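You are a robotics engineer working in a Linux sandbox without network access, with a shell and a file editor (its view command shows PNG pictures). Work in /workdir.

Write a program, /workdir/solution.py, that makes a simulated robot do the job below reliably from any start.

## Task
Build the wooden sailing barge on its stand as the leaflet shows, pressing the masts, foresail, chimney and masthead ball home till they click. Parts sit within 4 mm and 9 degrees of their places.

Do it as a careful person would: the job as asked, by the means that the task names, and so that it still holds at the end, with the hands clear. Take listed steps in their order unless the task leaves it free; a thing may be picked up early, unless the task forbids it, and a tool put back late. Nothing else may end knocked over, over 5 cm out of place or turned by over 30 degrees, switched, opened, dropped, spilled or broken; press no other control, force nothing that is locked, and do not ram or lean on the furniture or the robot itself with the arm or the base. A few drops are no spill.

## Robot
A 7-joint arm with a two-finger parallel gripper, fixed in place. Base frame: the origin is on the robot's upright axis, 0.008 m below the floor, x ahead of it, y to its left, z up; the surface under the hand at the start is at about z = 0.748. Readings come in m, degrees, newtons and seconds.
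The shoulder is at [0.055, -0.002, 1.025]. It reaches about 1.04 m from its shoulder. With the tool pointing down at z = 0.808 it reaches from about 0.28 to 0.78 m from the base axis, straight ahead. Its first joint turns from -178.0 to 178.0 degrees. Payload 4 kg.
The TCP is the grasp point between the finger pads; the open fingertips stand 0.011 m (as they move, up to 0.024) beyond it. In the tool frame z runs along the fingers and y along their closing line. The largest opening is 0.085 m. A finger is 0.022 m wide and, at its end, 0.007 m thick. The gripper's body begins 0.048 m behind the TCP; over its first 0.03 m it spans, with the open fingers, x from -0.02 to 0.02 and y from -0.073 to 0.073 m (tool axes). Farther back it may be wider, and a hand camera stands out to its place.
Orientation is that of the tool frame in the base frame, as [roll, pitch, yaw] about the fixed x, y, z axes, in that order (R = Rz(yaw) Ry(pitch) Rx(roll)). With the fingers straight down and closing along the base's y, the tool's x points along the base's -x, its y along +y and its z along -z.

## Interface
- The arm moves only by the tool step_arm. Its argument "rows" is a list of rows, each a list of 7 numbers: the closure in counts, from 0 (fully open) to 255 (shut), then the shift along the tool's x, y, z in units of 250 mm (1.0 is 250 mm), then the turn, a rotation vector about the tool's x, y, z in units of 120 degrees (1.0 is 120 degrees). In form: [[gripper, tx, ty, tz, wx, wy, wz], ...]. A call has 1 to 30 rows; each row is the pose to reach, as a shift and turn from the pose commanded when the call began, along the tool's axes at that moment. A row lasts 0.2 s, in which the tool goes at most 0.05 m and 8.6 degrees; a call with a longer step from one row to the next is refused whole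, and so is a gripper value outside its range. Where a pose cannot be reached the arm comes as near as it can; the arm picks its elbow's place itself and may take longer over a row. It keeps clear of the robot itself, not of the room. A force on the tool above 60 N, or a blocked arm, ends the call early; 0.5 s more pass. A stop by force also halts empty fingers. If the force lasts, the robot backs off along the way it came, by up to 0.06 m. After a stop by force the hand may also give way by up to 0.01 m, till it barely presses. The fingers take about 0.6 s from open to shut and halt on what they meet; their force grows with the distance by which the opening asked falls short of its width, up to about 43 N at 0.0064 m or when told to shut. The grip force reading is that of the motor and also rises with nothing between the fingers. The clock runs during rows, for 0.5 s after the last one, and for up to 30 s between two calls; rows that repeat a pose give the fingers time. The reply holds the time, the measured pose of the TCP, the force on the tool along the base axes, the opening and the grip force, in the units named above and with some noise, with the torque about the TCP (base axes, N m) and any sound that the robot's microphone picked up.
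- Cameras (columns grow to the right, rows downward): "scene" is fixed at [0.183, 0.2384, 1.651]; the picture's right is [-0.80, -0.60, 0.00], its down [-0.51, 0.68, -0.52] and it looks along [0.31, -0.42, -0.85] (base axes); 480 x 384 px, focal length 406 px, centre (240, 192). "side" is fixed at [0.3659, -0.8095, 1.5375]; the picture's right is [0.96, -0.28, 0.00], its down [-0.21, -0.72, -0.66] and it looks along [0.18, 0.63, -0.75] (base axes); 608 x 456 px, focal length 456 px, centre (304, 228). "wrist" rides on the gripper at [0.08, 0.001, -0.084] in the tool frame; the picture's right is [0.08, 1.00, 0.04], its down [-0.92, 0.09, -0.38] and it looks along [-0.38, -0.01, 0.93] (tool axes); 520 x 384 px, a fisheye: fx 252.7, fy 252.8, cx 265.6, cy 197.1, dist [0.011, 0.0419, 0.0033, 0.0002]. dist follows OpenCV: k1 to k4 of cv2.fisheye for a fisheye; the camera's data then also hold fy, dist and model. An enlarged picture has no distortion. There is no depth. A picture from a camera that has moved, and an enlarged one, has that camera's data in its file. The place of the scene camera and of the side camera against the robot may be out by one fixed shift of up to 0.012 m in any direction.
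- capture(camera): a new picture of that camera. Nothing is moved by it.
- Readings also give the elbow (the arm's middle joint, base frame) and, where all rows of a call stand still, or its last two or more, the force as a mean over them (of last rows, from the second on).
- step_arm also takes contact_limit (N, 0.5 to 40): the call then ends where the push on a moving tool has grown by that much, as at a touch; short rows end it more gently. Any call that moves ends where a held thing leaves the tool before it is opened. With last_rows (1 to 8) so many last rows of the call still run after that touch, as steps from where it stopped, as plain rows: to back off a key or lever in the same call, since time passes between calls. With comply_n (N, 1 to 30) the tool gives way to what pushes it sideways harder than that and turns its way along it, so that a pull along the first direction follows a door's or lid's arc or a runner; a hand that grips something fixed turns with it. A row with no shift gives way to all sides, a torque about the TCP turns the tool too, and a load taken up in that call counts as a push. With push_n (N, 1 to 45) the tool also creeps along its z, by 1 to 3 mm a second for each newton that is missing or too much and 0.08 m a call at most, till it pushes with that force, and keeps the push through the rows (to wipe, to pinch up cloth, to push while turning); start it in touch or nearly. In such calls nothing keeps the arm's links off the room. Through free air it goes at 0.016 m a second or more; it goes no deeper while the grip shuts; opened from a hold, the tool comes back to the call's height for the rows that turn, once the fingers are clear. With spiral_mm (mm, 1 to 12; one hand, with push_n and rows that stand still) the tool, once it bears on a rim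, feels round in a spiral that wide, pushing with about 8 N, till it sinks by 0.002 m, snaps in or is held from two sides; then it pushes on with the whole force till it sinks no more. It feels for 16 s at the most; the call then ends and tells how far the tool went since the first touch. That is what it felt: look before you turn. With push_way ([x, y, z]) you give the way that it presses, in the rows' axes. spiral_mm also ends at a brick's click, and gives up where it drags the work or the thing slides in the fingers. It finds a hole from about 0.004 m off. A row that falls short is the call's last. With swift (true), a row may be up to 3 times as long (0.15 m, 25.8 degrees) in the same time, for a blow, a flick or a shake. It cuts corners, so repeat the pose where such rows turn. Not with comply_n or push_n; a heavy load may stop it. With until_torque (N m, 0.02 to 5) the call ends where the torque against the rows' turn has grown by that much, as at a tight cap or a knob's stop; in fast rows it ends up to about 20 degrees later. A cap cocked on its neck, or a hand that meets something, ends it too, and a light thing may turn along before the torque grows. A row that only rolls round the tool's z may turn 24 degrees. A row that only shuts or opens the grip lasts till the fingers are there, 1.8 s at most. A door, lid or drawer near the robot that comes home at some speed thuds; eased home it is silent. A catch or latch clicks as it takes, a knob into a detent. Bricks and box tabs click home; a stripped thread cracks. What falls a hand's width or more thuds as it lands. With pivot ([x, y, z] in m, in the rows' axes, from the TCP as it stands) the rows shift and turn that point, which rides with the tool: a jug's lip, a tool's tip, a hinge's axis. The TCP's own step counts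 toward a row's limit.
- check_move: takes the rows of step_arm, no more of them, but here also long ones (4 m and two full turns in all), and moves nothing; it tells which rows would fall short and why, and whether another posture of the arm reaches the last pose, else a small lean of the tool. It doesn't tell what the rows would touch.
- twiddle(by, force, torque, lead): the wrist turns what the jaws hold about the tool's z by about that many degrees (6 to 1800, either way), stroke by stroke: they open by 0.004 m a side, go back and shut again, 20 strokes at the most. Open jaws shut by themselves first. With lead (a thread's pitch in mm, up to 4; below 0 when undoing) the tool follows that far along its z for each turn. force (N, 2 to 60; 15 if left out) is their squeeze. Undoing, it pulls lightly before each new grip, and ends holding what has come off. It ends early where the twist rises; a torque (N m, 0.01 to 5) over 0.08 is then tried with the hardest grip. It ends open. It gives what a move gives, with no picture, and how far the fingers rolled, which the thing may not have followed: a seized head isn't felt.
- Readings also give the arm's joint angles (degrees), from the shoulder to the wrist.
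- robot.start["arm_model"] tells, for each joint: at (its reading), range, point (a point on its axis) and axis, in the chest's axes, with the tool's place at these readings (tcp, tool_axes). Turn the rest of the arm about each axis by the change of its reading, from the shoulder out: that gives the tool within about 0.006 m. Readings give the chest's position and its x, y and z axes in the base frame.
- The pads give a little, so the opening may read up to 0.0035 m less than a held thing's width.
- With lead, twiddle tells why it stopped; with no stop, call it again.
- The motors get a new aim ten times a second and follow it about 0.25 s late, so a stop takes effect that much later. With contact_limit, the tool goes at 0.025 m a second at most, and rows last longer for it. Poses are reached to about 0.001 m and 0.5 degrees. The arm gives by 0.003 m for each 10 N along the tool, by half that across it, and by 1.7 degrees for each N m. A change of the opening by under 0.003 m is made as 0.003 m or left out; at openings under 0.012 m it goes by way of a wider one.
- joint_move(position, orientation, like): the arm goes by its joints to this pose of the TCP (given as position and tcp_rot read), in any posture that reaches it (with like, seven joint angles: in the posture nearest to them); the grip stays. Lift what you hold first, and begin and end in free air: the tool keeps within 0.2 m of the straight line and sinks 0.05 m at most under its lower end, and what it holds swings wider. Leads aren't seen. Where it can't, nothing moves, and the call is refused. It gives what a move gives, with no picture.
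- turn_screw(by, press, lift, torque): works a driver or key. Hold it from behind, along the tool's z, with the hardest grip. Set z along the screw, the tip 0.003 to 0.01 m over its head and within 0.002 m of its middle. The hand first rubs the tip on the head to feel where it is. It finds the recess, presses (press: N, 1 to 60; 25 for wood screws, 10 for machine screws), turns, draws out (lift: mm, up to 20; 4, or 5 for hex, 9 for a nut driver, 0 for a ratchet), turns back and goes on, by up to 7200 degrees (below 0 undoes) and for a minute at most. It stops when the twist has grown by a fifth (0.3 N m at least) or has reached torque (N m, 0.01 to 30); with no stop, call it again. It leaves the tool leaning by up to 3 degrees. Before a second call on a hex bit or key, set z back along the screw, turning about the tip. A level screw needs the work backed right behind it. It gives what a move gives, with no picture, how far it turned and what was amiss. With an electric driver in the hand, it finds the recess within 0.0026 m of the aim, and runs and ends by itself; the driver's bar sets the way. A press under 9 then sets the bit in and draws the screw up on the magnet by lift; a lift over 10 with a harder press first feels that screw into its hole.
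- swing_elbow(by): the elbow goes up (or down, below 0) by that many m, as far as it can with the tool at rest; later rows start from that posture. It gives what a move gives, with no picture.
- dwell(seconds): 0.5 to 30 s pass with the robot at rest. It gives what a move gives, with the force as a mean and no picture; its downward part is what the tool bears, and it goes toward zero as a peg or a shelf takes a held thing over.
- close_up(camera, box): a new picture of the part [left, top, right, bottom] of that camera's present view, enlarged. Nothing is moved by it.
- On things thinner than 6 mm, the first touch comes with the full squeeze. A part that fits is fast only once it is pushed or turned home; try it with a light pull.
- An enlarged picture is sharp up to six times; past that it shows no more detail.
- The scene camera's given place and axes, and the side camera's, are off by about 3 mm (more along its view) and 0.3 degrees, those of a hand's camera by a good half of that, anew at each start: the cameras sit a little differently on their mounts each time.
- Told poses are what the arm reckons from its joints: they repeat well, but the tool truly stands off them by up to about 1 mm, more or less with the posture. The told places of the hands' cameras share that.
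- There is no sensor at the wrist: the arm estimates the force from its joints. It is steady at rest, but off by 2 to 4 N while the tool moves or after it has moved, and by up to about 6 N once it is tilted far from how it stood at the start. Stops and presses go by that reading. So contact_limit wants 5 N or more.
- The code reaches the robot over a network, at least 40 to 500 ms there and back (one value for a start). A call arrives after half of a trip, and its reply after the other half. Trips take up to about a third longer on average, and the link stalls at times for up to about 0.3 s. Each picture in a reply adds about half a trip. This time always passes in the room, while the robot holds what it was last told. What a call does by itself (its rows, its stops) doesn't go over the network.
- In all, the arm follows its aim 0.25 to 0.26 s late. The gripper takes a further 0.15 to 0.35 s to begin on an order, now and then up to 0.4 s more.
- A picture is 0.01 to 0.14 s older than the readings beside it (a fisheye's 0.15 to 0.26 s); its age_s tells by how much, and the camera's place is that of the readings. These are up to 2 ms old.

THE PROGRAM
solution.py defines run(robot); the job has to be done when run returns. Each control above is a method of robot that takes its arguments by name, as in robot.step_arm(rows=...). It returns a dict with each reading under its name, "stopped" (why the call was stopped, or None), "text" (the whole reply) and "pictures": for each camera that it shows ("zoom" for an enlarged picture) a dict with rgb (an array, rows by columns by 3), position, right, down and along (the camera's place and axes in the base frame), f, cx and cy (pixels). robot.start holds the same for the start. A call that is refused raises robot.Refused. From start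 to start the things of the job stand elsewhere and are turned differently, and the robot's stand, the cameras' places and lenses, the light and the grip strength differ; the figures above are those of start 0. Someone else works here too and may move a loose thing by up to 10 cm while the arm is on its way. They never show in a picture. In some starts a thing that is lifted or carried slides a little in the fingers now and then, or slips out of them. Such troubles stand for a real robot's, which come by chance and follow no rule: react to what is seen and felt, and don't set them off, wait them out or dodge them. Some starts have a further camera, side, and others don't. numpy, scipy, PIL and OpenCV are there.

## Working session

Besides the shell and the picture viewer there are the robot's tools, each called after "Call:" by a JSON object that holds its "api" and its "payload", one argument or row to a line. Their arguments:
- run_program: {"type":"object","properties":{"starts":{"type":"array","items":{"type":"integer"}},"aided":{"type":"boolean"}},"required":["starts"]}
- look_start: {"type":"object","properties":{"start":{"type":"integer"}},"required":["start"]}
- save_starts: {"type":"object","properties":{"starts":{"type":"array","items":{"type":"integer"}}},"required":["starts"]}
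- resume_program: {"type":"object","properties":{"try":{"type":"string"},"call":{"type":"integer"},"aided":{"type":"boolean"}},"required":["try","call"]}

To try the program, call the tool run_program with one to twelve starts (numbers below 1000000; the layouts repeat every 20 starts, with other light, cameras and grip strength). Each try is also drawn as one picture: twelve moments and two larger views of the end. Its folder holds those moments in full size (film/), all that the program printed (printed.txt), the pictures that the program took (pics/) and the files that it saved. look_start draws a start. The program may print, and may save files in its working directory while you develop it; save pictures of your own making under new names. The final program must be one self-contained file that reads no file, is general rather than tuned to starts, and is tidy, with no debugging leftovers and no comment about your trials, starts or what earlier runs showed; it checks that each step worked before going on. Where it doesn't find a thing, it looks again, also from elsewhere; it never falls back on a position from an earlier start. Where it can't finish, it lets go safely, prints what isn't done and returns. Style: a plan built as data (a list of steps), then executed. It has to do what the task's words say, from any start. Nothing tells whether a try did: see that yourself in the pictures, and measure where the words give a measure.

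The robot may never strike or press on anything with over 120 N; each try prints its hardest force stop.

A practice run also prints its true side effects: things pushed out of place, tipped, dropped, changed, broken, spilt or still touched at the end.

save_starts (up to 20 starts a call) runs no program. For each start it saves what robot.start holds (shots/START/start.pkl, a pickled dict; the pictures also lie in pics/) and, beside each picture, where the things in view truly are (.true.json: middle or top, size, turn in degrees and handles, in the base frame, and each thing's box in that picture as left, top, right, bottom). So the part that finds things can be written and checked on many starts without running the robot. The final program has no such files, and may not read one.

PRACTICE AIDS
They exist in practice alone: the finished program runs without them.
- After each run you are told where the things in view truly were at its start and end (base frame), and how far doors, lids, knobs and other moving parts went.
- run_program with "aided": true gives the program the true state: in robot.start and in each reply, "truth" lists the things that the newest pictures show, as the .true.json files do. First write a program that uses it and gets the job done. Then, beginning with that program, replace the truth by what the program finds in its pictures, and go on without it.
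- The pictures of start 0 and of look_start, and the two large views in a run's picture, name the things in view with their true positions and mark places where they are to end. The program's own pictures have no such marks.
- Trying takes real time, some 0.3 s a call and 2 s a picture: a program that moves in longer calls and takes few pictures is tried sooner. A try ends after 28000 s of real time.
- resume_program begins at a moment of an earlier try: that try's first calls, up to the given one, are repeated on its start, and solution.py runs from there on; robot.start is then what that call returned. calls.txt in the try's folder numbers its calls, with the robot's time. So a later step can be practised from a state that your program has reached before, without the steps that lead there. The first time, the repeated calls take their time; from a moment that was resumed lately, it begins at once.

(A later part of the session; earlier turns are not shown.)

Call:
{"api": "run_program", "payload": {
  "starts": [195,201,203,204,205,206,207,208,209,211,213,214]
}}

```text
start 195: the program ran to its end; ended at 1034 s after 648 calls; force stops 0; side effects: none; picture: runs/054_start195/film.png
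truly, at the start (base frame, m): rudder middle [0.473, 0.149, 0.774], turned 145.0 degrees; leeboard middle [0.515, 0.275, 0.761], turned -145.0 degrees; leeboard middle [0.546, -0.297, 0.761], turned -107.0 degrees; deck cabin middle [0.381, 0.217, 0.759], turned -90.0 degrees; long hatch cover middle [0.331, -0.114, 0.758], turned -121.0 degrees; toy barrel middle [0.419, 0.08, 0.755], turned 148.0 degrees; toy barrel middle [0.404, -0.121, 0.755], turned 33.0 degrees; toy barrel middle [0.422, -0.048, 0.755], turned 21.0 degrees; toy barrel middle [0.461, -0.107, 0.764], turned -117.0 degrees; short hatch cover middle [0.399, 0.01, 0.758], turned 40.0 degrees; lifebuoy middle [0.517, -0.176, 0.758], turned -112.0 degrees; windlass middle [0.415, -0.312, 0.752], turned -64.0 degrees; topsail middle [0.706, 0.159, 0.766], turned -46.0 degrees; stove chimney middle [0.543, 0.162, 0.76], turned 155.0 degrees; small mast middle [0.745, 0.208, 0.803], turned -93.0 degrees; main mast middle [0.719, -0.307, 0.837], turned -93.0 degrees
truly, at the end (base frame, m): rudder middle [0.665, 0.114, 0.795], turned -93.0 degrees; leeboard middle [0.616, -0.036, 0.795], turned -93.0 degrees; leeboard middle [0.699, -0.04, 0.795], turned -93.0 degrees; deck cabin middle [0.661, 0.031, 0.817], turned 87.0 degrees; long hatch cover middle [0.658, -0.04, 0.816], turned -93.0 degrees; toy barrel middle [0.66, -0.005, 0.828], turned 111.0 degrees; toy barrel middle [0.657, -0.051, 0.828], turned -148.0 degrees; toy barrel middle [0.659, -0.028, 0.828], turned -91.0 degrees; toy barrel middle [0.656, -0.073, 0.828], turned 95.0 degrees; short hatch cover middle [0.652, -0.136, 0.815], turned -93.0 degrees; lifebuoy middle [0.652, -0.136, 0.822], turned -122.0 degrees; windlass middle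 [0.65, -0.173, 0.811], turned 87.0 degrees; topsail middle [0.656, -0.063, 0.945], turned -93.0 degrees; stove chimney middle [0.661, 0.031, 0.835], turned 12.0 degrees; small mast middle [0.664, 0.092, 0.853], turned -93.0 degrees; main mast middle [0.657, -0.051, 0.887], turned -93.0 degrees
TROUBLE windlass it slipped out of the fingers
The barge is built.
calls 648 real 1355 cpu 102

start 201: the program ran to its end; ended at 1239 s after 703 calls; force stops 0; side effects: none; picture: runs/054_start201/film.png
truly, at the start (base frame, m): rudder middle [0.602, 0.03, 0.774], turned 71.0 degrees; leeboard middle [0.519, 0.07, 0.759], turned -137.0 degrees; leeboard middle [0.593, -0.311, 0.76], turned 160.0 degrees; deck cabin middle [0.576, 0.19, 0.767], turned 114.0 degrees; long hatch cover middle [0.61, -0.076, 0.766], turned -134.0 degrees; toy barrel middle [0.51, -0.173, 0.754], turned 60.0 degrees; toy barrel middle [0.609, -0.243, 0.763], turned 174.0 degrees; toy barrel middle [0.409, -0.21, 0.754], turned -115.0 degrees; toy barrel middle [0.459, -0.108, 0.754], turned 104.0 degrees; short hatch cover middle [0.535, -0.245, 0.765], turned 39.0 degrees; lifebuoy middle [0.603, -0.382, 0.757], turned -87.0 degrees; windlass middle [0.509, -0.345, 0.758], turned 93.0 degrees; topsail middle [0.725, 0.126, 0.766], turned -161.0 degrees; stove chimney middle [0.524, 0.211, 0.75], turned -91.0 degrees; small mast middle [0.824, 0.167, 0.803], turned -92.0 degrees; main mast middle [0.801, -0.363, 0.838], turned -92.0 degrees
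truly, at the end (base frame, m): rudder middle [0.743, 0.07, 0.795], turned -93.0 degrees; leeboard middle [0.693, -0.085, 0.795], turned -93.0 degrees; leeboard middle [0.778, -0.089, 0.795], turned -93.0 degrees; deck cabin middle [0.738, -0.014, 0.818], turned 87.0 degrees; long hatch cover middle [0.736, -0.087, 0.817], turned 87.0 degrees; toy barrel middle [0.738, -0.053, 0.829], turned -13.0 degrees; toy barrel middle [0.737, -0.076, 0.829], turned -165.0 degrees; toy barrel middle [0.736, -0.099, 0.829], turned -132.0 degrees; toy barrel middle [0.735, -0.121, 0.829], turned -26.0 degrees; short hatch cover middle [0.73, -0.188, 0.816], turned 87.0 degrees; lifebuoy middle [0.731, -0.188, 0.823], turned 43.0 degrees; windlass middle [0.73, -0.225, 0.812], turned -92.0 degrees; topsail middle [0.734, -0.113, 0.95], turned -93.0 degrees; stove chimney middle [0.738, -0.014, 0.837], turned 12.0 degrees; small mast middle [0.741, 0.048, 0.855], turned -93.0 degrees; main mast middle [0.735, -0.1, 0.89], turned -92.0 degrees
TROUBLE long hatch cover the hull is not where it was
TROUBLE topsail it slipped out of the fingers
The barge is built.
calls 703 real 1697 cpu 218

start 203: the program ran to its end; ended at 1290 s after 672 calls; force stops 0; side effects: none; picture: runs/054_start203/film.png
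truly, at the start (base frame, m): rudder middle [0.483, 0.179, 0.766], turned 77.0 degrees; leeboard middle [0.514, 0.313, 0.752], turned 67.0 degrees; leeboard middle [0.537, -0.367, 0.751], turned -17.0 degrees; deck cabin middle [0.562, 0.122, 0.768], turned -51.0 degrees; long hatch cover middle [0.483, 0.072, 0.763], turned 167.0 degrees; toy barrel middle [0.459, -0.02, 0.755], turned -35.0 degrees; toy barrel middle [0.604, -0.195, 0.764], turned 12.0 degrees; toy barrel middle [0.501, -0.025, 0.755], turned -66.0 degrees; toy barrel middle [0.656, -0.122, 0.764], turned -159.0 degrees; short hatch cover middle [0.64, -0.231, 0.766], turned 112.0 degrees; lifebuoy middle [0.435, -0.078, 0.749], turned 104.0 degrees; windlass middle [0.583, 0.013, 0.762], turned 2.0 degrees; topsail middle [0.645, 0.211, 0.766], turned -81.0 degrees; stove chimney middle [0.538, 0.223, 0.76], turned -19.0 degrees; small mast middle [0.794, 0.258, 0.803], turned -89.0 degrees; main mast middle [0.801, -0.258, 0.837], turned -89.0 degrees
truly, at the end (base frame, m): rudder middle [0.72, 0.159, 0.795], turned -89.0 degrees; leeboard middle [0.68, 0.006, 0.795], turned -89.0 degrees; leeboard middle [0.764, 0.007, 0.795], turned -89.0 degrees; deck cabin middle [0.722, 0.077, 0.817], turned -89.0 degrees; long hatch cover middle [0.722, 0.006, 0.816], turned 91.0 degrees; toy barrel middle [0.722, 0.017, 0.828], turned -94.0 degrees; toy barrel middle [0.722, -0.005, 0.828], turned 32.0 degrees; toy barrel middle [0.722, 0.039, 0.828], turned 23.0 degrees; toy barrel middle [0.723, -0.028, 0.828], turned -88.0 degrees; short hatch cover middle [0.723, -0.091, 0.815], turned 91.0 degrees; lifebuoy middle [0.723, -0.092, 0.822], turned -172.0 degrees; windlass middle [0.724, -0.128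, 0.811], turned 91.0 degrees; topsail middle [0.723, -0.019, 0.945], turned -90.0 degrees; stove chimney middle [0.722, 0.077, 0.835], turned 32.0 degrees; small mast middle [0.721, 0.137, 0.853], turned -89.0 degrees; main mast middle [0.723, -0.006, 0.887], turned -90.0 degrees
The barge is built.
calls 672 real 1755 cpu 206

start 204: the program ran to its end; ended at 1090 s after 621 calls; force stops 0; side effects: none; picture: runs/054_start204/film.png
truly, at the start (base frame, m): rudder middle [0.557, 0.13, 0.772], turned -100.0 degrees; leeboard middle [0.592, 0.237, 0.758], turned 33.0 degrees; leeboard middle [0.396, -0.164, 0.746], turned -36.0 degrees; deck cabin middle [0.49, 0.07, 0.765], turned 169.0 degrees; long hatch cover middle [0.469, -0.064, 0.764], turned 158.0 degrees; toy barrel middle [0.407, 0.064, 0.752], turned 32.0 degrees; toy barrel middle [0.566, -0.329, 0.761], turned 50.0 degrees; toy barrel middle [0.61, -0.251, 0.761], turned 145.0 degrees; toy barrel middle [0.514, 0.004, 0.761], turned -23.0 degrees; short hatch cover middle [0.371, -0.256, 0.755], turned -15.0 degrees; lifebuoy middle [0.576, -0.419, 0.746], turned -106.0 degrees; windlass middle [0.479, -0.222, 0.759], turned -11.0 degrees; topsail middle [0.687, 0.218, 0.764], turned 53.0 degrees; stove chimney middle [0.446, 0.226, 0.748], turned -156.0 degrees; small mast middle [0.755, 0.201, 0.801], turned -92.0 degrees; main mast middle [0.74, -0.323, 0.835], turned -92.0 degrees
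truly, at the end (base frame, m): rudder middle [0.677, 0.103, 0.792], turned -92.0 degrees; leeboard middle [0.63, -0.05, 0.793], turned -92.0 degrees; leeboard middle [0.715, -0.053, 0.793], turned -92.0 degrees; deck cabin middle [0.675, 0.02, 0.815], turned -92.0 degrees; long hatch cover middle [0.673, -0.052, 0.814], turned 89.0 degrees; toy barrel middle [0.673, -0.064, 0.826], turned 94.0 degrees; toy barrel middle [0.672, -0.087, 0.826], turned -61.0 degrees; toy barrel middle [0.673, -0.041, 0.826], turned -66.0 degrees; toy barrel middle [0.674, -0.018, 0.826], turned 178.0 degrees; short hatch cover middle [0.67, -0.151, 0.813], turned 88.0 degrees; lifebuoy middle [0.67, -0.151, 0.82], turned -62.0 degrees; windlass middle [0.669, -0.188, 0.809], turned -92.0 degrees; topsail middle [0.672, -0.077, 0.946], turned -92.0 degrees; stove chimney middle [0.675, 0.02, 0.834], turned 121.0 degrees; small mast middle [0.676, 0.082, 0.852], turned -92.0 degrees; main mast middle [0.672, -0.065, 0.887], turned -92.0 degrees
TROUBLE masthead ball it is no longer where it was
The barge is built.
calls 621 real 1458 cpu 106

start 205: the program ran to its end; ended at 1087 s after 649 calls; force stops 0; side effects: none; picture: runs/054_start205/film.png
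truly, at the start (base frame, m): rudder middle [0.57, 0.086, 0.77], turned 114.0 degrees; leeboard middle [0.484, 0.1, 0.753], turned 37.0 degrees; leeboard middle [0.648, -0.363, 0.757], turned 26.0 degrees; deck cabin middle [0.533, 0.251, 0.76], turned 0.0 degrees; long hatch cover middle [0.393, -0.182, 0.754], turned 83.0 degrees; toy barrel middle [0.63, -0.005, 0.76], turned 50.0 degrees; toy barrel middle [0.494, -0.065, 0.751], turned 98.0 degrees; toy barrel middle [0.456, -0.122, 0.751], turned 122.0 degrees; toy barrel middle [0.531, -0.36, 0.751], turned -9.0 degrees; short hatch cover middle [0.541, -0.182, 0.762], turned 15.0 degrees; lifebuoy middle [0.6, -0.211, 0.754], turned -155.0 degrees; windlass middle [0.584, -0.462, 0.75], turned -113.0 degrees; topsail middle [0.696, 0.134, 0.762], turned 40.0 degrees; stove chimney middle [0.48, 0.193, 0.747], turned 0.0 degrees; small mast middle [0.764, 0.183, 0.799], turned -84.0 degrees; main mast middle [0.82, -0.325, 0.832], turned -84.0 degrees
truly, at the end (base frame, m): rudder middle [0.7, 0.078, 0.791], turned -83.0 degrees; leeboard middle [0.676, -0.076, 0.791], turned -83.0 degrees; leeboard middle [0.758, -0.067, 0.791], turned -83.0 degrees; deck cabin middle [0.709, -0.003, 0.813], turned 97.0 degrees; long hatch cover middle [0.718, -0.073, 0.811], turned -84.0 degrees; toy barrel middle [0.715, -0.04, 0.824], turned 135.0 degrees; toy barrel middle [0.717, -0.062, 0.824], turned -172.0 degrees; toy barrel middle [0.72, -0.084, 0.824], turned -84.0 degrees; toy barrel middle [0.722, -0.106, 0.824], turned 91.0 degrees; short hatch cover middle [0.729, -0.168, 0.811], turned 96.0 degrees; lifebuoy middle [0.729, -0.168, 0.818], turned 140.0 degrees; windlass middle [0.732, -0.204, 0.807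], turned -83.0 degrees; topsail middle [0.72, -0.097, 0.94], turned -83.0 degrees; stove chimney middle [0.709, -0.003, 0.831], turned 7.0 degrees; small mast middle [0.702, 0.057, 0.848], turned -83.0 degrees; main mast middle [0.718, -0.085, 0.882], turned -83.0 degrees
The barge is built.
calls 649 real 1484 cpu 128

start 206: the program ran to its end; ended at 1559 s after 736 calls; force stops 0; side effects: none; picture: runs/054_start206/film.png
truly, at the start (base frame, m): rudder middle [0.621, 0.152, 0.768], turned 12.0 degrees; leeboard middle [0.594, 0.069, 0.76], turned 4.0 degrees; leeboard middle [0.452, -0.391, 0.756], turned -17.0 degrees; deck cabin middle [0.511, 0.059, 0.767], turned 158.0 degrees; long hatch cover middle [0.449, -0.199, 0.763], turned 155.0 degrees; toy barrel middle [0.402, -0.111, 0.754], turned 49.0 degrees; toy barrel middle [0.415, -0.047, 0.754], turned 71.0 degrees; toy barrel middle [0.494, -0.337, 0.763], turned -44.0 degrees; toy barrel middle [0.533, -0.333, 0.763], turned -102.0 degrees; short hatch cover middle [0.592, -0.384, 0.765], turned -53.0 degrees; lifebuoy middle [0.472, -0.493, 0.748], turned -10.0 degrees; windlass middle [0.565, -0.446, 0.761], turned -56.0 degrees; topsail middle [0.686, 0.083, 0.766], turned 148.0 degrees; stove chimney middle [0.456, 0.182, 0.75], turned 65.0 degrees; small mast middle [0.76, 0.124, 0.803], turned -91.0 degrees; main mast middle [0.75, -0.401, 0.837], turned -91.0 degrees
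truly, at the end (base frame, m): rudder middle [0.683, 0.025, 0.795], turned -91.0 degrees; leeboard middle [0.637, -0.129, 0.795], turned -91.0 degrees; leeboard middle [0.722, -0.131, 0.795], turned -91.0 degrees; deck cabin middle [0.681, -0.059, 0.818], turned -91.0 degrees; long hatch cover middle [0.679, -0.131, 0.816], turned 88.0 degrees; toy barrel middle [0.679, -0.165, 0.829], turned 101.0 degrees; toy barrel middle [0.681, -0.097, 0.829], turned -52.0 degrees; toy barrel middle [0.68, -0.12, 0.829], turned 174.0 degrees; toy barrel middle [0.679, -0.143, 0.829], turned -36.0 degrees; short hatch cover middle [0.677, -0.229, 0.816], turned -91.0 degrees; lifebuoy middle [0.677, -0.23, 0.822], turned 179.0 degrees; windlass middle [0.676, -0.267, 0.811], turned -91.0 degrees; topsail middle [0.679, -0.156, 0.948], turned -91.0 degrees; stove chimney middle [0.681, -0.059, 0.836], turned 16.0 degrees; small mast middle [0.682, 0.003, 0.854], turned -91.0 degrees; main mast middle [0.679, -0.143, 0.889], turned -91.0 degrees
TROUBLE rudder it slipped out of the fingers
TROUBLE barrel the fingers did not close on it squarely
TROUBLE barrel it is no longer where it was
The barge is built.
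calls 736 real 2061 cpu 254

start 207: the program ran to its end; ended at 1238 s after 634 calls; force stops 0; side effects: none; picture: runs/054_start207/film.png
truly, at the start (base frame, m): rudder middle [0.536, 0.317, 0.778], turned 53.0 degrees; leeboard middle [0.558, 0.405, 0.761], turned -118.0 degrees; leeboard middle [0.558, -0.225, 0.765], turned 10.0 degrees; deck cabin middle [0.386, 0.216, 0.764], turned -36.0 degrees; long hatch cover middle [0.509, 0.082, 0.771], turned 104.0 degrees; toy barrel middle [0.584, 0.147, 0.768], turned -151.0 degrees; toy barrel middle [0.553, -0.124, 0.768], turned 70.0 degrees; toy barrel middle [0.468, 0.163, 0.759], turned -165.0 degrees; toy barrel middle [0.503, -0.012, 0.768], turned 177.0 degrees; short hatch cover middle [0.49, -0.31, 0.766], turned -13.0 degrees; lifebuoy middle [0.538, -0.064, 0.762], turned 4.0 degrees; windlass middle [0.496, -0.16, 0.766], turned 22.0 degrees; topsail middle [0.682, 0.292, 0.77], turned -155.0 degrees; stove chimney middle [0.627, 0.338, 0.764], turned -129.0 degrees; small mast middle [0.774, 0.295, 0.807], turned -93.0 degrees; main mast middle [0.748, -0.226, 0.842], turned -93.0 degrees
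truly, at the end (base frame, m): rudder middle [0.692, 0.2, 0.799], turned -93.0 degrees; leeboard middle [0.643, 0.048, 0.799], turned -93.0 degrees; leeboard middle [0.727, 0.044, 0.799], turned -93.0 degrees; deck cabin middle [0.689, 0.116, 0.822], turned 87.0 degrees; long hatch cover middle [0.686, 0.045, 0.82], turned -93.0 degrees; toy barrel middle [0.686, 0.034, 0.833], turned 173.0 degrees; toy barrel middle [0.686, 0.056, 0.833], turned -105.0 degrees; toy barrel middle [0.685, 0.011, 0.833], turned 104.0 degrees; toy barrel middle [0.688, 0.078, 0.833], turned -165.0 degrees; short hatch cover middle [0.681, -0.053, 0.82], turned 87.0 degrees; lifebuoy middle [0.681, -0.054, 0.827], turned 43.0 degrees; windlass middle [0.679, -0.09, 0.816], turned -93.0 degrees; topsail middle [0.684, 0.02, 0.952], turned -93.0 degrees; stove chimney middle [0.689, 0.116, 0.84], turned 27.0 degrees; small mast middle [0.691, 0.178, 0.858], turned -93.0 degrees; main mast middle [0.685, 0.033, 0.893], turned -92.0 degrees
The barge is built.
calls 634 real 1545 cpu 112

start 208: the program ran to its end; ended at 1431 s after 754 calls; force stops 0; side effects: none; picture: runs/054_start208/film.png
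truly, at the start (base frame, m): rudder middle [0.671, 0.081, 0.763], turned -59.0 degrees; leeboard middle [0.484, 0.095, 0.741], turned 8.0 degrees; leeboard middle [0.585, -0.48, 0.751], turned -164.0 degrees; deck cabin middle [0.695, 0.158, 0.757], turned -131.0 degrees; long hatch cover middle [0.558, -0.066, 0.756], turned 161.0 degrees; toy barrel middle [0.535, -0.22, 0.753], turned 38.0 degrees; toy barrel middle [0.48, -0.222, 0.744], turned -179.0 degrees; toy barrel middle [0.567, -0.136, 0.753], turned 107.0 degrees; toy barrel middle [0.499, -0.19, 0.741], turned 70.0 degrees; short hatch cover middle [0.42, -0.42, 0.746], turned 96.0 degrees; lifebuoy middle [0.647, -0.371, 0.746], turned 45.0 degrees; windlass middle [0.439, -0.325, 0.742], turned -54.0 degrees; topsail middle [0.755, 0.115, 0.755], turned -1.0 degrees; stove chimney middle [0.577, 0.191, 0.748], turned 60.0 degrees; small mast middle [0.837, 0.132, 0.793], turned -94.0 degrees; main mast middle [0.799, -0.402, 0.828], turned -94.0 degrees
truly, at the end (base frame, m): rudder middle [0.754, 0.037, 0.785], turned -95.0 degrees; leeboard middle [0.698, -0.117, 0.785], turned -95.0 degrees; leeboard middle [0.784, -0.125, 0.785], turned -95.0 degrees; deck cabin middle [0.748, -0.048, 0.808], turned -95.0 degrees; long hatch cover middle [0.742, -0.121, 0.807], turned 85.0 degrees; toy barrel middle [0.745, -0.086, 0.819], turned 103.0 degrees; toy barrel middle [0.739, -0.156, 0.819], turned 59.0 degrees; toy barrel middle [0.741, -0.133, 0.819], turned 135.0 degrees; toy barrel middle [0.743, -0.109, 0.819], turned -134.0 degrees; short hatch cover middle [0.733, -0.222, 0.806], turned -95.0 degrees; lifebuoy middle [0.733, -0.222, 0.813], turned 86.0 degrees; windlass middle [0.73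, -0.26, 0.802], turned 85.0 degrees; topsail middle [0.74, -0.147, 0.942], turned -96.0 degrees; stove chimney middle [0.748, -0.048, 0.827], turned 3.0 degrees; small mast middle [0.752, 0.014, 0.845], turned -95.0 degrees; main mast middle [0.739, -0.134, 0.881], turned -94.0 degrees
TROUBLE port leeboard it slipped out of the fingers
The barge is built.
calls 754 real 1957 cpu 172

start 209: the program ran to its end; ended at 1209 s after 629 calls; force stops 0; side effects: none; picture: runs/054_start209/film.png
truly, at the start (base frame, m): rudder middle [0.6, 0.153, 0.773], turned 161.0 degrees; leeboard middle [0.627, 0.32, 0.753], turned 122.0 degrees; leeboard middle [0.537, -0.294, 0.759], turned 29.0 degrees; deck cabin middle [0.529, 0.17, 0.766], turned 143.0 degrees; long hatch cover middle [0.617, -0.084, 0.765], turned 72.0 degrees; toy barrel middle [0.466, -0.082, 0.753], turned -30.0 degrees; toy barrel middle [0.492, -0.216, 0.751], turned 99.0 degrees; toy barrel middle [0.648, -0.259, 0.762], turned -156.0 degrees; toy barrel middle [0.524, -0.052, 0.762], turned -110.0 degrees; short hatch cover middle [0.6, -0.191, 0.764], turned 19.0 degrees; lifebuoy middle [0.536, -0.157, 0.755], turned -8.0 degrees; windlass middle [0.413, 0.009, 0.751], turned 7.0 degrees; topsail middle [0.699, 0.251, 0.765], turned -140.0 degrees; stove chimney middle [0.472, 0.275, 0.749], turned 48.0 degrees; small mast middle [0.785, 0.26, 0.803], turned -87.0 degrees; main mast middle [0.812, -0.284, 0.839], turned -87.0 degrees
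truly, at the end (base frame, m): rudder middle [0.709, 0.152, 0.795], turned -87.0 degrees; leeboard middle [0.674, -0.011, 0.795], turned -87.0 degrees; leeboard middle [0.762, -0.006, 0.795], turned -87.0 degrees; deck cabin middle [0.715, 0.066, 0.818], turned 93.0 degrees; long hatch cover middle [0.719, -0.009, 0.817], turned -87.0 degrees; toy barrel middle [0.717, 0.027, 0.83], turned -116.0 degrees; toy barrel middle [0.719, 0.003, 0.83], turned 129.0 degrees; toy barrel middle [0.72, -0.02, 0.83], turned 93.0 degrees; toy barrel middle [0.721, -0.044, 0.83], turned 171.0 degrees; short hatch cover middle [0.725, -0.112, 0.816], turned -87.0 degrees; lifebuoy middle [0.725, -0.113, 0.823], turned 85.0 degrees; windlass middle [0.727, -0.15, 0.812], turned 93.0 degrees; topsail middle [0.72, -0.035, 0.954], turned -87.0 degrees; stove chimney middle [0.715, 0.066, 0.837], turned 90.0 degrees; small mast middle [0.711, 0.129, 0.856], turned -87.0 degrees; main mast middle [0.719, -0.022, 0.892], turned -87.0 degrees
The barge is built.
calls 629 real 1590 cpu 144

start 211: the program ran to its end; ended at 1229 s after 683 calls; force stops 0; side effects: none; picture: runs/054_start211/film.png
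truly, at the start (base frame, m): rudder middle [0.6, 0.193, 0.778], turned 29.0 degrees; leeboard middle [0.479, 0.15, 0.753], turned 156.0 degrees; leeboard middle [0.585, -0.317, 0.764], turned 17.0 degrees; deck cabin middle [0.519, 0.055, 0.769], turned 51.0 degrees; long hatch cover middle [0.459, -0.068, 0.762], turned -87.0 degrees; toy barrel middle [0.646, -0.063, 0.767], turned -130.0 degrees; toy barrel middle [0.658, -0.308, 0.767], turned 26.0 degrees; toy barrel middle [0.633, -0.099, 0.767], turned 32.0 degrees; toy barrel middle [0.576, -0.178, 0.767], turned 33.0 degrees; short hatch cover middle [0.591, -0.028, 0.77], turned 60.0 degrees; lifebuoy middle [0.613, -0.206, 0.761], turned 173.0 degrees; windlass middle [0.569, -0.463, 0.757], turned -162.0 degrees; topsail middle [0.732, 0.095, 0.77], turned 3.0 degrees; stove chimney middle [0.637, 0.098, 0.763], turned -173.0 degrees; small mast middle [0.802, 0.177, 0.807], turned -84.0 degrees; main mast middle [0.853, -0.339, 0.841], turned -84.0 degrees
truly, at the end (base frame, m): rudder middle [0.737, 0.071, 0.799], turned -84.0 degrees; leeboard middle [0.71, -0.086, 0.799], turned -84.0 degrees; leeboard middle [0.793, -0.077, 0.799], turned -84.0 degrees; deck cabin middle [0.745, -0.012, 0.821], turned 96.0 degrees; long hatch cover middle [0.752, -0.082, 0.82], turned -84.0 degrees; toy barrel middle [0.751, -0.071, 0.832], turned -32.0 degrees; toy barrel middle [0.756, -0.116, 0.832], turned -57.0 degrees; toy barrel middle [0.753, -0.093, 0.832], turned -158.0 degrees; toy barrel middle [0.749, -0.049, 0.832], turned 76.0 degrees; short hatch cover middle [0.762, -0.18, 0.819], turned 96.0 degrees; lifebuoy middle [0.762, -0.181, 0.826], turned 175.0 degrees; windlass middle [0.765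, -0.215, 0.815], turned 96.0 degrees; topsail middle [0.754, -0.107, 0.95], turned -84.0 degrees; stove chimney middle [0.745, -0.012, 0.839], turned 21.0 degrees; small mast middle [0.738, 0.049, 0.857], turned -84.0 degrees; main mast middle [0.753, -0.095, 0.892], turned -84.0 degrees
TROUBLE barrel it is no longer where it was
The barge is built.
calls 683 real 1622 cpu 129

start 213: the program ran to its end; ended at 1136 s after 643 calls; force stops 0; side effects: none; picture: runs/054_start213/film.png
truly, at the start (base frame, m): rudder middle [0.54, 0.343, 0.767], turned 161.0 degrees; leeboard middle [0.475, 0.469, 0.748], turned 37.0 degrees; leeboard middle [0.573, 0.101, 0.754], turned 6.0 degrees; deck cabin middle [0.391, 0.281, 0.752], turned -65.0 degrees; long hatch cover middle [0.449, 0.102, 0.751], turned 72.0 degrees; toy barrel middle [0.494, -0.049, 0.748], turned 80.0 degrees; toy barrel middle [0.559, 0.017, 0.756], turned 89.0 degrees; toy barrel middle [0.575, 0.225, 0.756], turned 179.0 degrees; toy barrel middle [0.586, -0.035, 0.756], turned -74.0 degrees; short hatch cover middle [0.68, -0.117, 0.759], turned 151.0 degrees; lifebuoy middle [0.571, 0.057, 0.75], turned -9.0 degrees; windlass middle [0.5, 0.259, 0.746], turned -163.0 degrees; topsail middle [0.7, 0.438, 0.759], turned -140.0 degrees; stove chimney middle [0.49, 0.366, 0.744], turned -153.0 degrees; small mast middle [0.769, 0.453, 0.795], turned -84.0 degrees; main mast middle [0.827, -0.059, 0.829], turned -84.0 degrees
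truly, at the end (base frame, m): rudder middle [0.703, 0.347, 0.787], turned -83.0 degrees; leeboard middle [0.681, 0.191, 0.788], turned -83.0 degrees; leeboard middle [0.763, 0.201, 0.788], turned -83.0 degrees; deck cabin middle [0.714, 0.266, 0.81], turned 97.0 degrees; long hatch cover middle [0.722, 0.195, 0.808], turned -83.0 degrees; toy barrel middle [0.724, 0.184, 0.821], turned -49.0 degrees; toy barrel middle [0.718, 0.228, 0.821], turned -46.0 degrees; toy barrel middle [0.721, 0.206, 0.821], turned 95.0 degrees; toy barrel middle [0.726, 0.162, 0.821], turned 141.0 degrees; short hatch cover middle [0.734, 0.099, 0.808], turned -83.0 degrees; lifebuoy middle [0.734, 0.098, 0.815], turned -158.0 degrees; windlass middle [0.739, 0.063, 0.804], turned 97.0 degrees; topsail middle [0.725, 0.171, 0.938], turned -83.0 degrees; stove chimney middle [0.714, 0.266, 0.828], turned -20.0 degrees; small mast middle [0.706, 0.326, 0.845], turned -83.0 degrees; main mast middle [0.724, 0.183, 0.88], turned -83.0 degrees
TROUBLE chimney it slipped out of the fingers
The barge is built.
calls 643 real 1595 cpu 215

start 214: the program ran to its end; ended at 1593 s after 857 calls; force stops 0; side effects: barge truck was dropped, not set down; picture: runs/054_start214/film.png
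truly, at the start (base frame, m): rudder middle [0.512, 0.156, 0.766], turned 92.0 degrees; leeboard middle [0.491, 0.057, 0.749], turned 103.0 degrees; leeboard middle [0.463, -0.122, 0.749], turned -73.0 degrees; deck cabin middle [0.587, 0.043, 0.769], turned 172.0 degrees; long hatch cover middle [0.427, -0.285, 0.758], turned -91.0 degrees; toy barrel middle [0.598, -0.202, 0.764], turned -80.0 degrees; toy barrel middle [0.561, -0.115, 0.764], turned -135.0 degrees; toy barrel middle [0.528, -0.291, 0.764], turned -148.0 degrees; toy barrel middle [0.543, -0.165, 0.764], turned 163.0 degrees; short hatch cover middle [0.462, -0.388, 0.758], turned 77.0 degrees; lifebuoy middle [0.65, -0.393, 0.758], turned -7.0 degrees; windlass middle [0.529, -0.454, 0.753], turned -84.0 degrees; topsail middle [0.734, 0.151, 0.767], turned -132.0 degrees; stove chimney middle [0.629, 0.148, 0.76], turned 11.0 degrees; small mast middle [0.841, 0.153, 0.805], turned -95.0 degrees; main mast middle [0.797, -0.38, 0.84], turned -95.0 degrees
truly, at the end (base frame, m): rudder middle [0.761, 0.057, 0.796], turned -97.0 degrees; leeboard middle [0.699, -0.095, 0.796], turned -97.0 degrees; leeboard middle [0.785, -0.105, 0.796], turned -97.0 degrees; deck cabin middle [0.751, -0.028, 0.82], turned -97.0 degrees; long hatch cover middle [0.742, -0.101, 0.818], turned -97.0 degrees; toy barrel middle [0.744, -0.089, 0.831], turned -42.0 degrees; toy barrel middle [0.738, -0.135, 0.831], turned 94.0 degrees; toy barrel middle [0.741, -0.112, 0.831], turned 84.0 degrees; toy barrel middle [0.746, -0.067, 0.831], turned -174.0 degrees; short hatch cover middle [0.73, -0.201, 0.818], turned -97.0 degrees; lifebuoy middle [0.73, -0.201, 0.825], turned 7.0 degrees; windlass middle [0.725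, -0.238, 0.813], turned -97.0 degrees; topsail middle [0.742, -0.127, 0.953], turned -102.0 degrees; stove chimney middle [0.751, -0.028, 0.838], turned 7.0 degrees; small mast middle [0.759, 0.035, 0.856], turned -97.0 degrees; main mast middle [0.74, -0.113, 0.892], turned -97.0 degrees
TROUBLE masthead ball it slipped out of the fingers
TROUBLE masthead ball it did not stay on its seat
TROUBLE masthead ball it did not stay on its seat
TROUBLE masthead ball it did not stay on its seat
TROUBLE masthead ball it did not stay on its seat
TROUBLE masthead ball it did not stay on its seat
TROUBLE masthead ball it did not stay on its seat
TROUBLE masthead ball it did not stay on its seat
TROUBLE masthead ball it did not stay on its seat
TROUBLE masthead ball it did not stay on its seat
TROUBLE masthead ball it did not stay on its seat
TROUBLE masthead ball it did not stay on its seat
Stopped: it did not stay on its seat. Not done: masthead ball.
calls 857 real 2009 cpu 210
```

```bash
cd /workdir; n=$(grep -n 'STEP topsail' runs/054_start214/log.txt | head -1 | cut -d: -f1); tail -n +$n runs/054_start214/log.txt | grep -v -E 'close_up|^watch|^amiss' | sed -E 's/ j \[[^]]*\]//; s/mean force.*//' | cut -c1-190 | head -150
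```

```text
STEP topsail
  #639 step_arm 21  t 1213.90 [390.2 226.6 888.4] F [0.1, -0.4, -0.5] op 85.3 
recognise topsail 1 score 0.87 moved [ 1.23 -0.19 -0.48] axis 0.3 up [ 0.09 -0.    1.  ] other 0.57 vs truth 
  #641 step_arm 10  t 1217.30 [382.2 196.7 823.1] F [-0.7, -1.2, 1.1] op 85.3 
recognise topsail 2 score 0.85 moved [-0.09  0.08  0.03] axis 0.0 up [0.09 0.   1.  ] other 0.55 vs truth 
take topsail cost 3.02 width 15.54 opening 27.54 polar [ 30. 376. 780. -16.   1. -74.] put [-14. 676. 970.   2. -15.   9.] axis [1. 0. 0.] tip [  0. -13.  12.]
  #643 step_arm 3  t 1220.00 [382.2 196.8 823.4] F [-0.6, -1.3, 1.1] op 27.2 
  #644 step_arm 3  t 1221.20 [383.8 193.1 808.9] F [-0.6, 0.8, 0.6] op 27.2 
  #645 step_arm 13 {'contact_limit': 6} t 1224.50 [387.5 184.8 779.9] F [-0.3, -0.2, 0.7] op 27.2 
  #646 step_arm 3  t 1226.40 [387.5 185.  780.1] F [-0.3, -0.2, 0.8] op 15.5 
  #647 step_arm 5  t 1228.10 [387.9 185.3 791.4] F [-0.8, -0.4, 0.2] op 15.5 
  #648 step_arm 6  t 1230.00 [387.3 186.1 830.6] F [0.4, -0.8, 0.9] op 15.5 
hold topsail [0.91, 0.0] [207, 0] 0.91 slid [-0.03 -0.09 -0.02] turned [-0.33 -0.73 -0.11] vs truth 
  #651 step_arm 26  t 1236.90 [ 715.5 -162.7 1034.7] F [0.1, -1.0, -0.5] op 15.5 
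host main mast [0.75 0.55 0.4 ] [-0.38  0.13 -0.  ] boat [-0.4   0.03 -0.03]
hold topsail [0.9, 0.95] [149, 78] 0.92 slid [ 0.06 -0.27 -0.03] turned [ 0.   -0.59  0.07] vs truth 
line_up [-0.29 -0.88 13.05] 0.38
  #654 step_arm 3 {'contact_limit': 8} t 1239.20 [ 716.4 -162.2 1021.8] F [0.3, -0.3, -0.1] op 15.5 
host main mast [0.79 0.4  0.39] [ 0.14 -0.09  0.  ] boat [-0.33  0.17 -0.03]
hold topsail [0.9, 0.88] [149, 77] 0.90 slid [ 0.08 -0.3  -0.04] turned [ 0.15 -0.51  0.15] vs truth 
line_up [0.5  0.   0.17] 0.39
  #657 step_arm 20 {'contact_limit': 6} t 1244.60 [ 716.5 -162.4  971.7] F [-1.3, 0.6, 1.3] op 15.5 
insert topsail off [ 0.23 -0.13  1.5 ]
  #658 step_arm 3  t 1246.10 [ 716.5 -162.4  971.7] F [-1.2, 0.4, 0.8] op 27.2 
  #659 step_arm 5  t 1247.80 [ 704.6 -161.2 1014.4] F [0.3, 0.0, -0.6] op 26.7 
  #660 step_arm 3  t 1250.10 [ 704.7 -161.2 1014.9] F [-0.1, -0.2, -0.7] op 85.3 
host main mast [0.69 0.62 0.62] [-0.12 -0.1   0.  ] boat [-0.22  0.06 -0.03]
inspect topsail 1 0.81 [0.06 0.4  1.51] [-0.37 -0.75 -0.12]
STEP masthead ball
  #662 step_arm 15  t 1254.30 [ 493.8 -298.4  808.3] F [1.1, 0.3, -1.5] op 85.3 
recognise masthead ball 1 score 0.99 moved [ 0.34  0.47 -0.  ] axis 0.0 up [0. 0. 1.] other 0.91 vs truth 
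  #664 step_arm 21  t 1260.60 [ 594.9 -301.3  824. ] F [-2.2, -0.8, 3.1] op 85.3 
recognise masthead ball 2 score 0.97 moved [ 0.22  0.09 -0.15] axis 0.1 up [ 0. -0.  1.] other 0.58 vs truth 
take masthead ball cost 1.59 width 19.32 opening 31.32 polar [-31. 614. 781. -15.  -0. -90.] put [ -14.  694. 1000.   -2.  -15.   -7.] axis [0. 1. 0.] tip [-6.  0.  5.]
  #666 step_arm 3  t 1263.70 [ 594.6 -301.7  824.6] F [-0.8, -0.9, 2.4] op 31.5 
  #667 step_arm 3  t 1265.10 [ 592.6 -305.6  809.7] F [-0.8, -0.5, 2.2] op 31.5 
  #668 step_arm 12 {'contact_limit': 6} t 1268.10 [ 589.1 -311.5  780.4] F [-0.9, -0.7, 1.2] op 31.5 
  #669 step_arm 3  t 1270.00 [ 589.1 -311.5  780.5] F [-0.9, -0.7, 1.3] op 18.0 
  #670 step_arm 5  t 1271.70 [ 589.4 -312.   792.3] F [-0.7, -0.8, 1.4] op 18.0 
  #671 step_arm 4  t 1273.20 [ 588.8 -311.8  812.5] F [-0.7, 0.0, 1.1] op 18.0 
hold masthead ball [0.98, 0.0] [46, 0] 0.98 slid [-0.25 -0.26 -0.22] turned [-0.13  1.25  0.01] vs truth 
  #674 swing_elbow 0 {'by': 0.3} t 1276.40 [ 588.9 -311.9  812.5] F [-0.6, -0.4, 1.4] op 0.0 out of reach, approached as far as the arm can: row 1
  #675 step_arm 23  t 1277.20 [ 589.1 -312.1  823.9] F [-1.3, 0.4, 1.9] op 0.0 stopped in row 1: the held thing left the tool; the commanded pose is now the measured one
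TROUBLE masthead ball it slipped out of the fingers
  #676 step_arm 16  t 1281.10 [ 725.1 -106.5 1049.7] F [-2.0, 0.3, 0.4] op 0.0 
  #678 step_arm 9  t 1284.00 [ 692.5 -103.8 1059.1] F [0.3, 0.9, -0.7] op 0.0 
search home masthead ball [0.08 0.07 0.07]
  #680 step_arm 25  t 1290.20 [ 531.1 -283.1 1026. ] F [-0.7, -0.2, -0.2] op 0.0 
search masthead  0.67 [ 157. -105.  -40.] 0 ; missing []
  #683 step_arm 3  t 1293.30 [ 531.1 -283.1 1026.2] F [-0.8, -0.2, -0.2] op 85.3 
  #684 step_arm 13  t 1296.60 [ 550.7 -277.   817.3] F [1.0, -0.1, -1.5] op 85.3 
recognise masthead ball 1 score 0.93 moved [-0.24  0.88 -0.88] axis 103.0 up [ 0.97  0.   -0.22] other 0.68 vs truth 
  #686 swing_elbow 0 {'by': 0.3} t 1302.30 [ 550.6 -277.1  817.3] F [1.1, -0.1, -1.3] op 85.3 out of reach, approached as far as the arm can: row 1
  #687 step_arm 14  t 1305.90 [ 595.  -307.   809.4] F [0.9, -0.9, -0.8] op 85.3 
recognise masthead ball 2 score 0.93 moved [-0.05 -0.07 -0.03] axis 0.2 up [ 0.97  0.   -0.22] other 0.69 vs truth 
take masthead ball cost 4.55 width 19.32 opening 31.32 polar [-27. 618. 781.  50.  -4.  85.] put [ -15.  682.  987.   43.  -30. -125.] axis [0. 1. 0.] tip [-3.  0.  0.]
  #689 step_arm 3  t 1311.20 [ 594.9 -307.   809.6] F [0.9, -0.8, -0.7] op 31.5 
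  #690 step_arm 3  t 1312.50 [ 600.3 -297.   800. ] F [1.9, -1.5, -3.2] op 31.5 
  #691 step_arm 13 {'contact_limit': 6} t 1315.80 [ 612.5 -276.9  781.2] F [1.5, -1.1, -1.9] op 31.5 
  #692 step_arm 3  t 1317.50 [ 612.6 -276.9  781.3] F [0.8, -0.4, -1.9] op 19.2 
  #693 step_arm 5  t 1319.20 [ 612.3 -276.9  792.8] F [1.1, 0.4, -2.8] op 19.2 
  #694 step_arm 4  t 1320.70 [ 612.3 -277.4  812.8] F [1.0, 0.0, -1.3] op 19.2 
hold masthead ball [0.92, 0.12] [79, 35] 0.71 slid [-0.12 -0.24 -0.07] turned [-0.1   0.58  0.2 ] vs truth 
  #697 step_arm 19  t 1326.20 [ 667.5 -235.9 1011.7] F [1.1, 0.1, -2.2] op 19.2
  #698 step_arm 18  t 1330.50 [ 723.1 -181.9 1011.7] F [0.6, -0.6, -1.5] op 19.2 
host main mast [0.56 0.48 0.48] [1.01 1.38 0.  ] boat [-1.64  0.92 -0.03]
hold masthead ball [0.85, 0.74] [79, 32] 0.82 slid [-0.19 -0.36 -0.15] turned [-0.02  0.55  0.06] vs truth 
line_up [-0.55 -1.21 11.51] 0.33
  #702 step_arm 3 {'contact_limit': 8} t 1333.00 [ 722.9 -180.8 1000.4] F [0.4, 1.1, -3.1] op 19.2 
host main mast [0.63 0.55 0.55] [0.82 1.16 0.  ] boat [-2.83  1.62 -0.03]
hold masthead ball [0.88, 0.84] [79, 32] 0.87 slid [-0.14 -0.19 -0.15] turned [-0.08 -0.04  0.14] vs truth 
line_up [-1.58 -1.35  0.32] 0.67
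  #705 step_arm 3 {'contact_limit': 8} t 1335.00 [ 724.6 -179.7 1000.2] F [0.7, 0.3, -2.9] op 19.2 
host main mast [0.73 0.65 0.65] [0.58 0.85 0.  ] boat [-3.7   2.11 -0.03]
hold masthead ball [0.88, 0.82] [79, 30] 0.86 slid [-0.26 -0.28 -0.09] turned [-0.04  0.41  0.21] vs truth 
line_up [-0.29 -0.91 -0.08] 0.46
  #708 step_arm 8 {'contact_limit': 6} t 1337.50 [ 724.3 -179.7  994.9] F [0.3, -0.3, -2.0] op 19.2 stopped in row 5: the force on the tool changed by as much as was asked; the commanded pos
  #709 step_arm 6 {'contact_limit': 6} t 1338.90 [ 724.5 -179.7  994.8] F [0.3, -0.3, -1.9] op 19.2 stopped in row 3: the force on the tool changed by as much as was asked; the commanded pos
  #710 step_arm 6 {'contact_limit': 9} t 1340.50 [ 724.6 -179.7  994.8] F [0.2, -0.1, -1.7] op 19.2 stopped in row 5: the force on the tool changed by as much as was asked; the commanded pos
  #711 step_arm 6 {'contact_limit': 12} t 1342.30 [ 724.6 -179.8  994.7] F [0.3, -0.5, -1.5] op 19.2 stopped in row 5: the force on the tool changed by as much as was asked; the commanded po
insert masthead ball off [-0.16 -1.14  8.64]
  #712 step_arm 4  t 1343.80 [ 724.8 -179.6 1005.3] F [0.3, 0.0, -2.2] op 19.2 
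  #713 step_arm 5  t 1345.50 [ 725.2 -178.3 1012.6] F [0.4, -0.8, -2.3] op 19.2 
host main mast [0.63 0.61 0.43] [1.23 1.75 0.  ] boat [-5.5   3.16 -0.03]
hold masthead ball [0.87, 0.66] [79, 31] 0.81 slid [-0.22 -0.39 -0.23] turned [ 0.04  0.37 -0.04] vs truth 
line_up [-0.98 -1.48 12.48] 0.58
  #717 step_arm 3 {'contact_limit': 8} t 1348.00 [ 725.9 -176.7 1000.8] F [1.1, -1.5, -2.3] op 19.2 
host main mast [0.59 0.52 0.57] [2.13 3.   0.  ] boat [-8.58  4.98 -0.03]
hold masthead ball [0.91, 0.49] [79, 32] 0.83 slid [-0.1  -0.16 -0.18] turned [-0.16 -0.27  0.18] vs truth 
line_up [-3.01 -2.83  0.75] 0.66
  #720 step_arm 3 {'contact_limit': 8} t 1350.30 [ 728.4 -173.8 1000.5] F [1.6, 0.0, -2.2] op 19.2 
host main mast [0.6  0.55 0.57] [1.43 1.42 0.  ] boat [-10.08   6.25  -0.03]
hold masthead ball [0.87, 0.74] [79, 31] 0.83 slid [-0.26 -0.35 -0.14] turned [0.04 0.49 0.13] vs truth 
line_up [-1.39 -1.54  0.09] 0.91
  #723 step_arm 3 {'contact_limit': 8} t 1352.30 [ 729.6 -172.8 1000.2] F [1.1, -0.3, -1.9] op 19.2 
host main mast [0.67 0.61 0.62] [0.54 0.79 0.  ] boat [-10.89   6.7   -0.04]
hold masthead ball [0.9, 0.42] [79, 29] 0.82 slid [-0.69 -0.39  0.5 ] turned [-0.09  0.54  0.27] vs truth 
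line_up [-0.06 -0.54  0.26] 0.26
  #726 step_arm 8 {'contact_limit': 6} t 1355.40 [ 729.3 -172.1  990.5] F [2.0, -0.4, -1.0] op 19.2 stopped in row 7: the force on the tool changed by as much as was asked; the commanded pos
  #727 step_arm 4 {'contact_limit': 6} t 1356.80 [ 729.2 -172.   990.2] F [1.7, 0.0, -0.8] op 19.2 
  #728 step_arm 4 {'contact_limit': 9} t 1358.40 [ 729.3 -172.2  989.6] F [-0.4, 1.3, 5.0] op 19.2 
  #729 step_arm 4 {'contact_limit': 12} t 1359.90 [ 729.5 -172.2  989.2] F [-1.4, 1.1, 10.5] op 19.2 
insert masthead ball off [-0.05  0.04  3.18]
  #730 step_arm 5 {'push_n': 11} t 1361.60 [ 729.5 -172.3  989.2] F [-1.7, 1.2, 10.7] op 19.2 
  #731 step_arm 15 {'push_n': 15} t 1365.30 [ 729.8 -172.1  988.9] F [-2.5, 1.1, 15.0] op 19.2 
  #732 step_arm 15 {'push_n': 20} t 1369.00 [ 729.8 -172.   988.5] F [-2.2, -0.4, 19.3] op 19.2 
  #733 step_arm 15 {'push_n': 25} t 1372.70 [ 729.6 -172.3  988.3] F [-2.6, 0.7, 24.7] op 19.2 
  #734 step_arm 15 {'push_n': 31} t 1376.40 [ 729.6 -172.3  988. ] F [-3.8, 0.5, 31.4] op 19.5 
  #735 step_arm 15 {'push_n': 38} t 1380.10 [ 729.9 -172.3  987.4] F [-5.1, 0.8, 38.4] op 19.5 
  #736 step_arm 15 {'push_n': 45} t 1383.70 [ 732.5 -168.4  963.3] F [6.8, -0.7, 32.1] op 20.5 
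  #737 step_arm 8 {'push_n': 4} t 1386.10 [ 730.8 -169.2  963.1] F [4.0, 0.8, 4.1] op 20.0 
  #738 step_arm 3 {'push_n': 4} t 1387.40 [ 731.  -169.2  963.1] F [-0.8, 1.3, 4.9] op 20.0 
  #739 step_arm 3  t 1389.60 [ 731.1 -169.3  962.8] F [1.9, -1.1, -1.8] op 31.2 
  #740 step_arm 6  t 1391.50 [ 711.5 -201.9  986.1] F [0.3, -1.4, -2.2] op 31.2 
  #741 step_arm 3  t 1393.30 [ 711.5 -201.9  986.3] F [0.3, -1.4, -2.2] op 85.3 
host main mast [0.41 0.34 0.24] [-0.28  1.84 -0.  ] boat [-12.65   6.28  -0.03]
  #743 step_arm 24  t 1399.30 [ 701.4  -96.  1077.4] F [-0.4, -0.3, -0.7] op 85.3 
refind board 0.67 [ 1.59 -0.28 -0.  ] 0.10
  #746 step_arm 9  t 1402.80 [660.2  -4.5 953.2] F [-0.8, 1.1, 0.8] op 85.3 
  #748 step_arm 9  t 1405.60 [ 639.4 -194.3  954.1] F [-0.3, -0.3, -0.6] op 85.3 
refind hull 0.83 [11.63 -6.96 -0.  ] 2.06
inspect masthead ball 1 0.11 [-0.04  0.34 -0.62] [-4.06 -1.49  0.61]
  #750 step_arm 12  t 1409.10 [ 638.5 -107.2  999.8] F [-0.7, 1.2, -1.1] op 85.3 
host main mast [0.75 0.37 0.68] [ 0.92 -1.01  0.  ] boat [ 1.3   0.85 -0.03]
inspect masthead ball 2 0.12 [ 0.71  2.65 -1.46] [ 0.02 -1.89 -0.11]
TROUBLE masthead ball it did not stay on its seat
  #752 swing_elbow 0 {'by': 0.3} t 1413.50 [ 638.6 -107.2  999.8] F [-0.8, 1.6, -0.9] op 85.3 out of reach, approached as far as the arm can: row 1
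  #753 step_arm 9  t 1416.00 [ 688.4 -111.2 1008.2] F [-1.0, 1.9, -0.4] op 85.3 
host main mast [0.74 0.67 0.29] [-0.34  0.66 -0.  ] boat [ 0.69  0.46 -0.03]
inspect masthead ball 1 0.12 [-0.07  0.16 -1.7 ] [-0.43 -1.54 -0.58]
  #756 step_arm 14  t 1420.50 [ 624.9 -158.9 1004.7] F [-0.1, 0.2, -2.8] op 85.3 
host main mast [0.8  0.72 0.42] [-0.22  1.   -0.  ] boat [-0.26  0.16 -0.03]
inspect masthead ball 2 0.12 [-0.1   0.11  0.13] [-2.72 -3.08 -0.35]
TROUBLE masthead ball it did not stay on its seat
  #758 swing_elbow 0 {'by': 0.3} t 1426.40 [ 624.8 -159.1 1004.7] F [0.5, 0.7, -3.4] op 85.3 out of reach, approached as far as the arm can: row 1
  #759 step_arm 12  t 1429.70 [ 693.7 -106.5 1077.3] F [0.1, -0.1, -0.3] op 85.3 
refind board 0.68 [ 1.25 -0.08 -0.  ] 0.10
  #762 step_arm 9  t 1433.20 [661.6  -3.8 953.7] F [-0.6, 0.0, -1.2] op 85.3 
  #764 step_arm 9  t 1436.10 [ 639.3 -193.6  953.5] F [-0.8, -0.1, -1.2] op 85.3 
refind hull 0.82 [ 0.74 -0.32 -0.01] 0.04
  #766 step_arm 12  t 1439.60 [ 666.4 -416.3 1011.1] F [0.8, -1.1, -0.4] op 85.3 
search missing []
  #770 step_arm 11  t 1443.80 [ 650.9 -166.8 1023.4] F [-1.5, 1.3, -0.1] op 85.3 
host main mast [0.58 0.26 0.54] [ 0.6 -0.8  0. ] boat [ 1.17  0.47 -0.04]
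inspect masthead ball 1 0.10 [-0.1   0.03 -0.01] [ 0.62 -1.99 -0.44]
  #773 step_arm 9  t 1447.30 [ 626.3 -190.1  997.5] F [0.2, 0.4, -2.8] op 85.3 
host main mast [0.75 0.67 0.47] [ 0.13  1.17 -0.  ] boat [ 0.03  0.49 -0.04]
inspect masthead ball 2 0.09 [-1.63 -0.03  0.15] [ 0.16  0.13 -1.26]
TROUBLE masthead ball it did not stay on its seat
  #775 swing_elbow 0 {'by': 0.3} t 1450.80 [ 626.2 -190.2  997.8] F [0.1, 1.0, -2.2] op 85.3 out of reach, approached as far as the arm can: row 1
```

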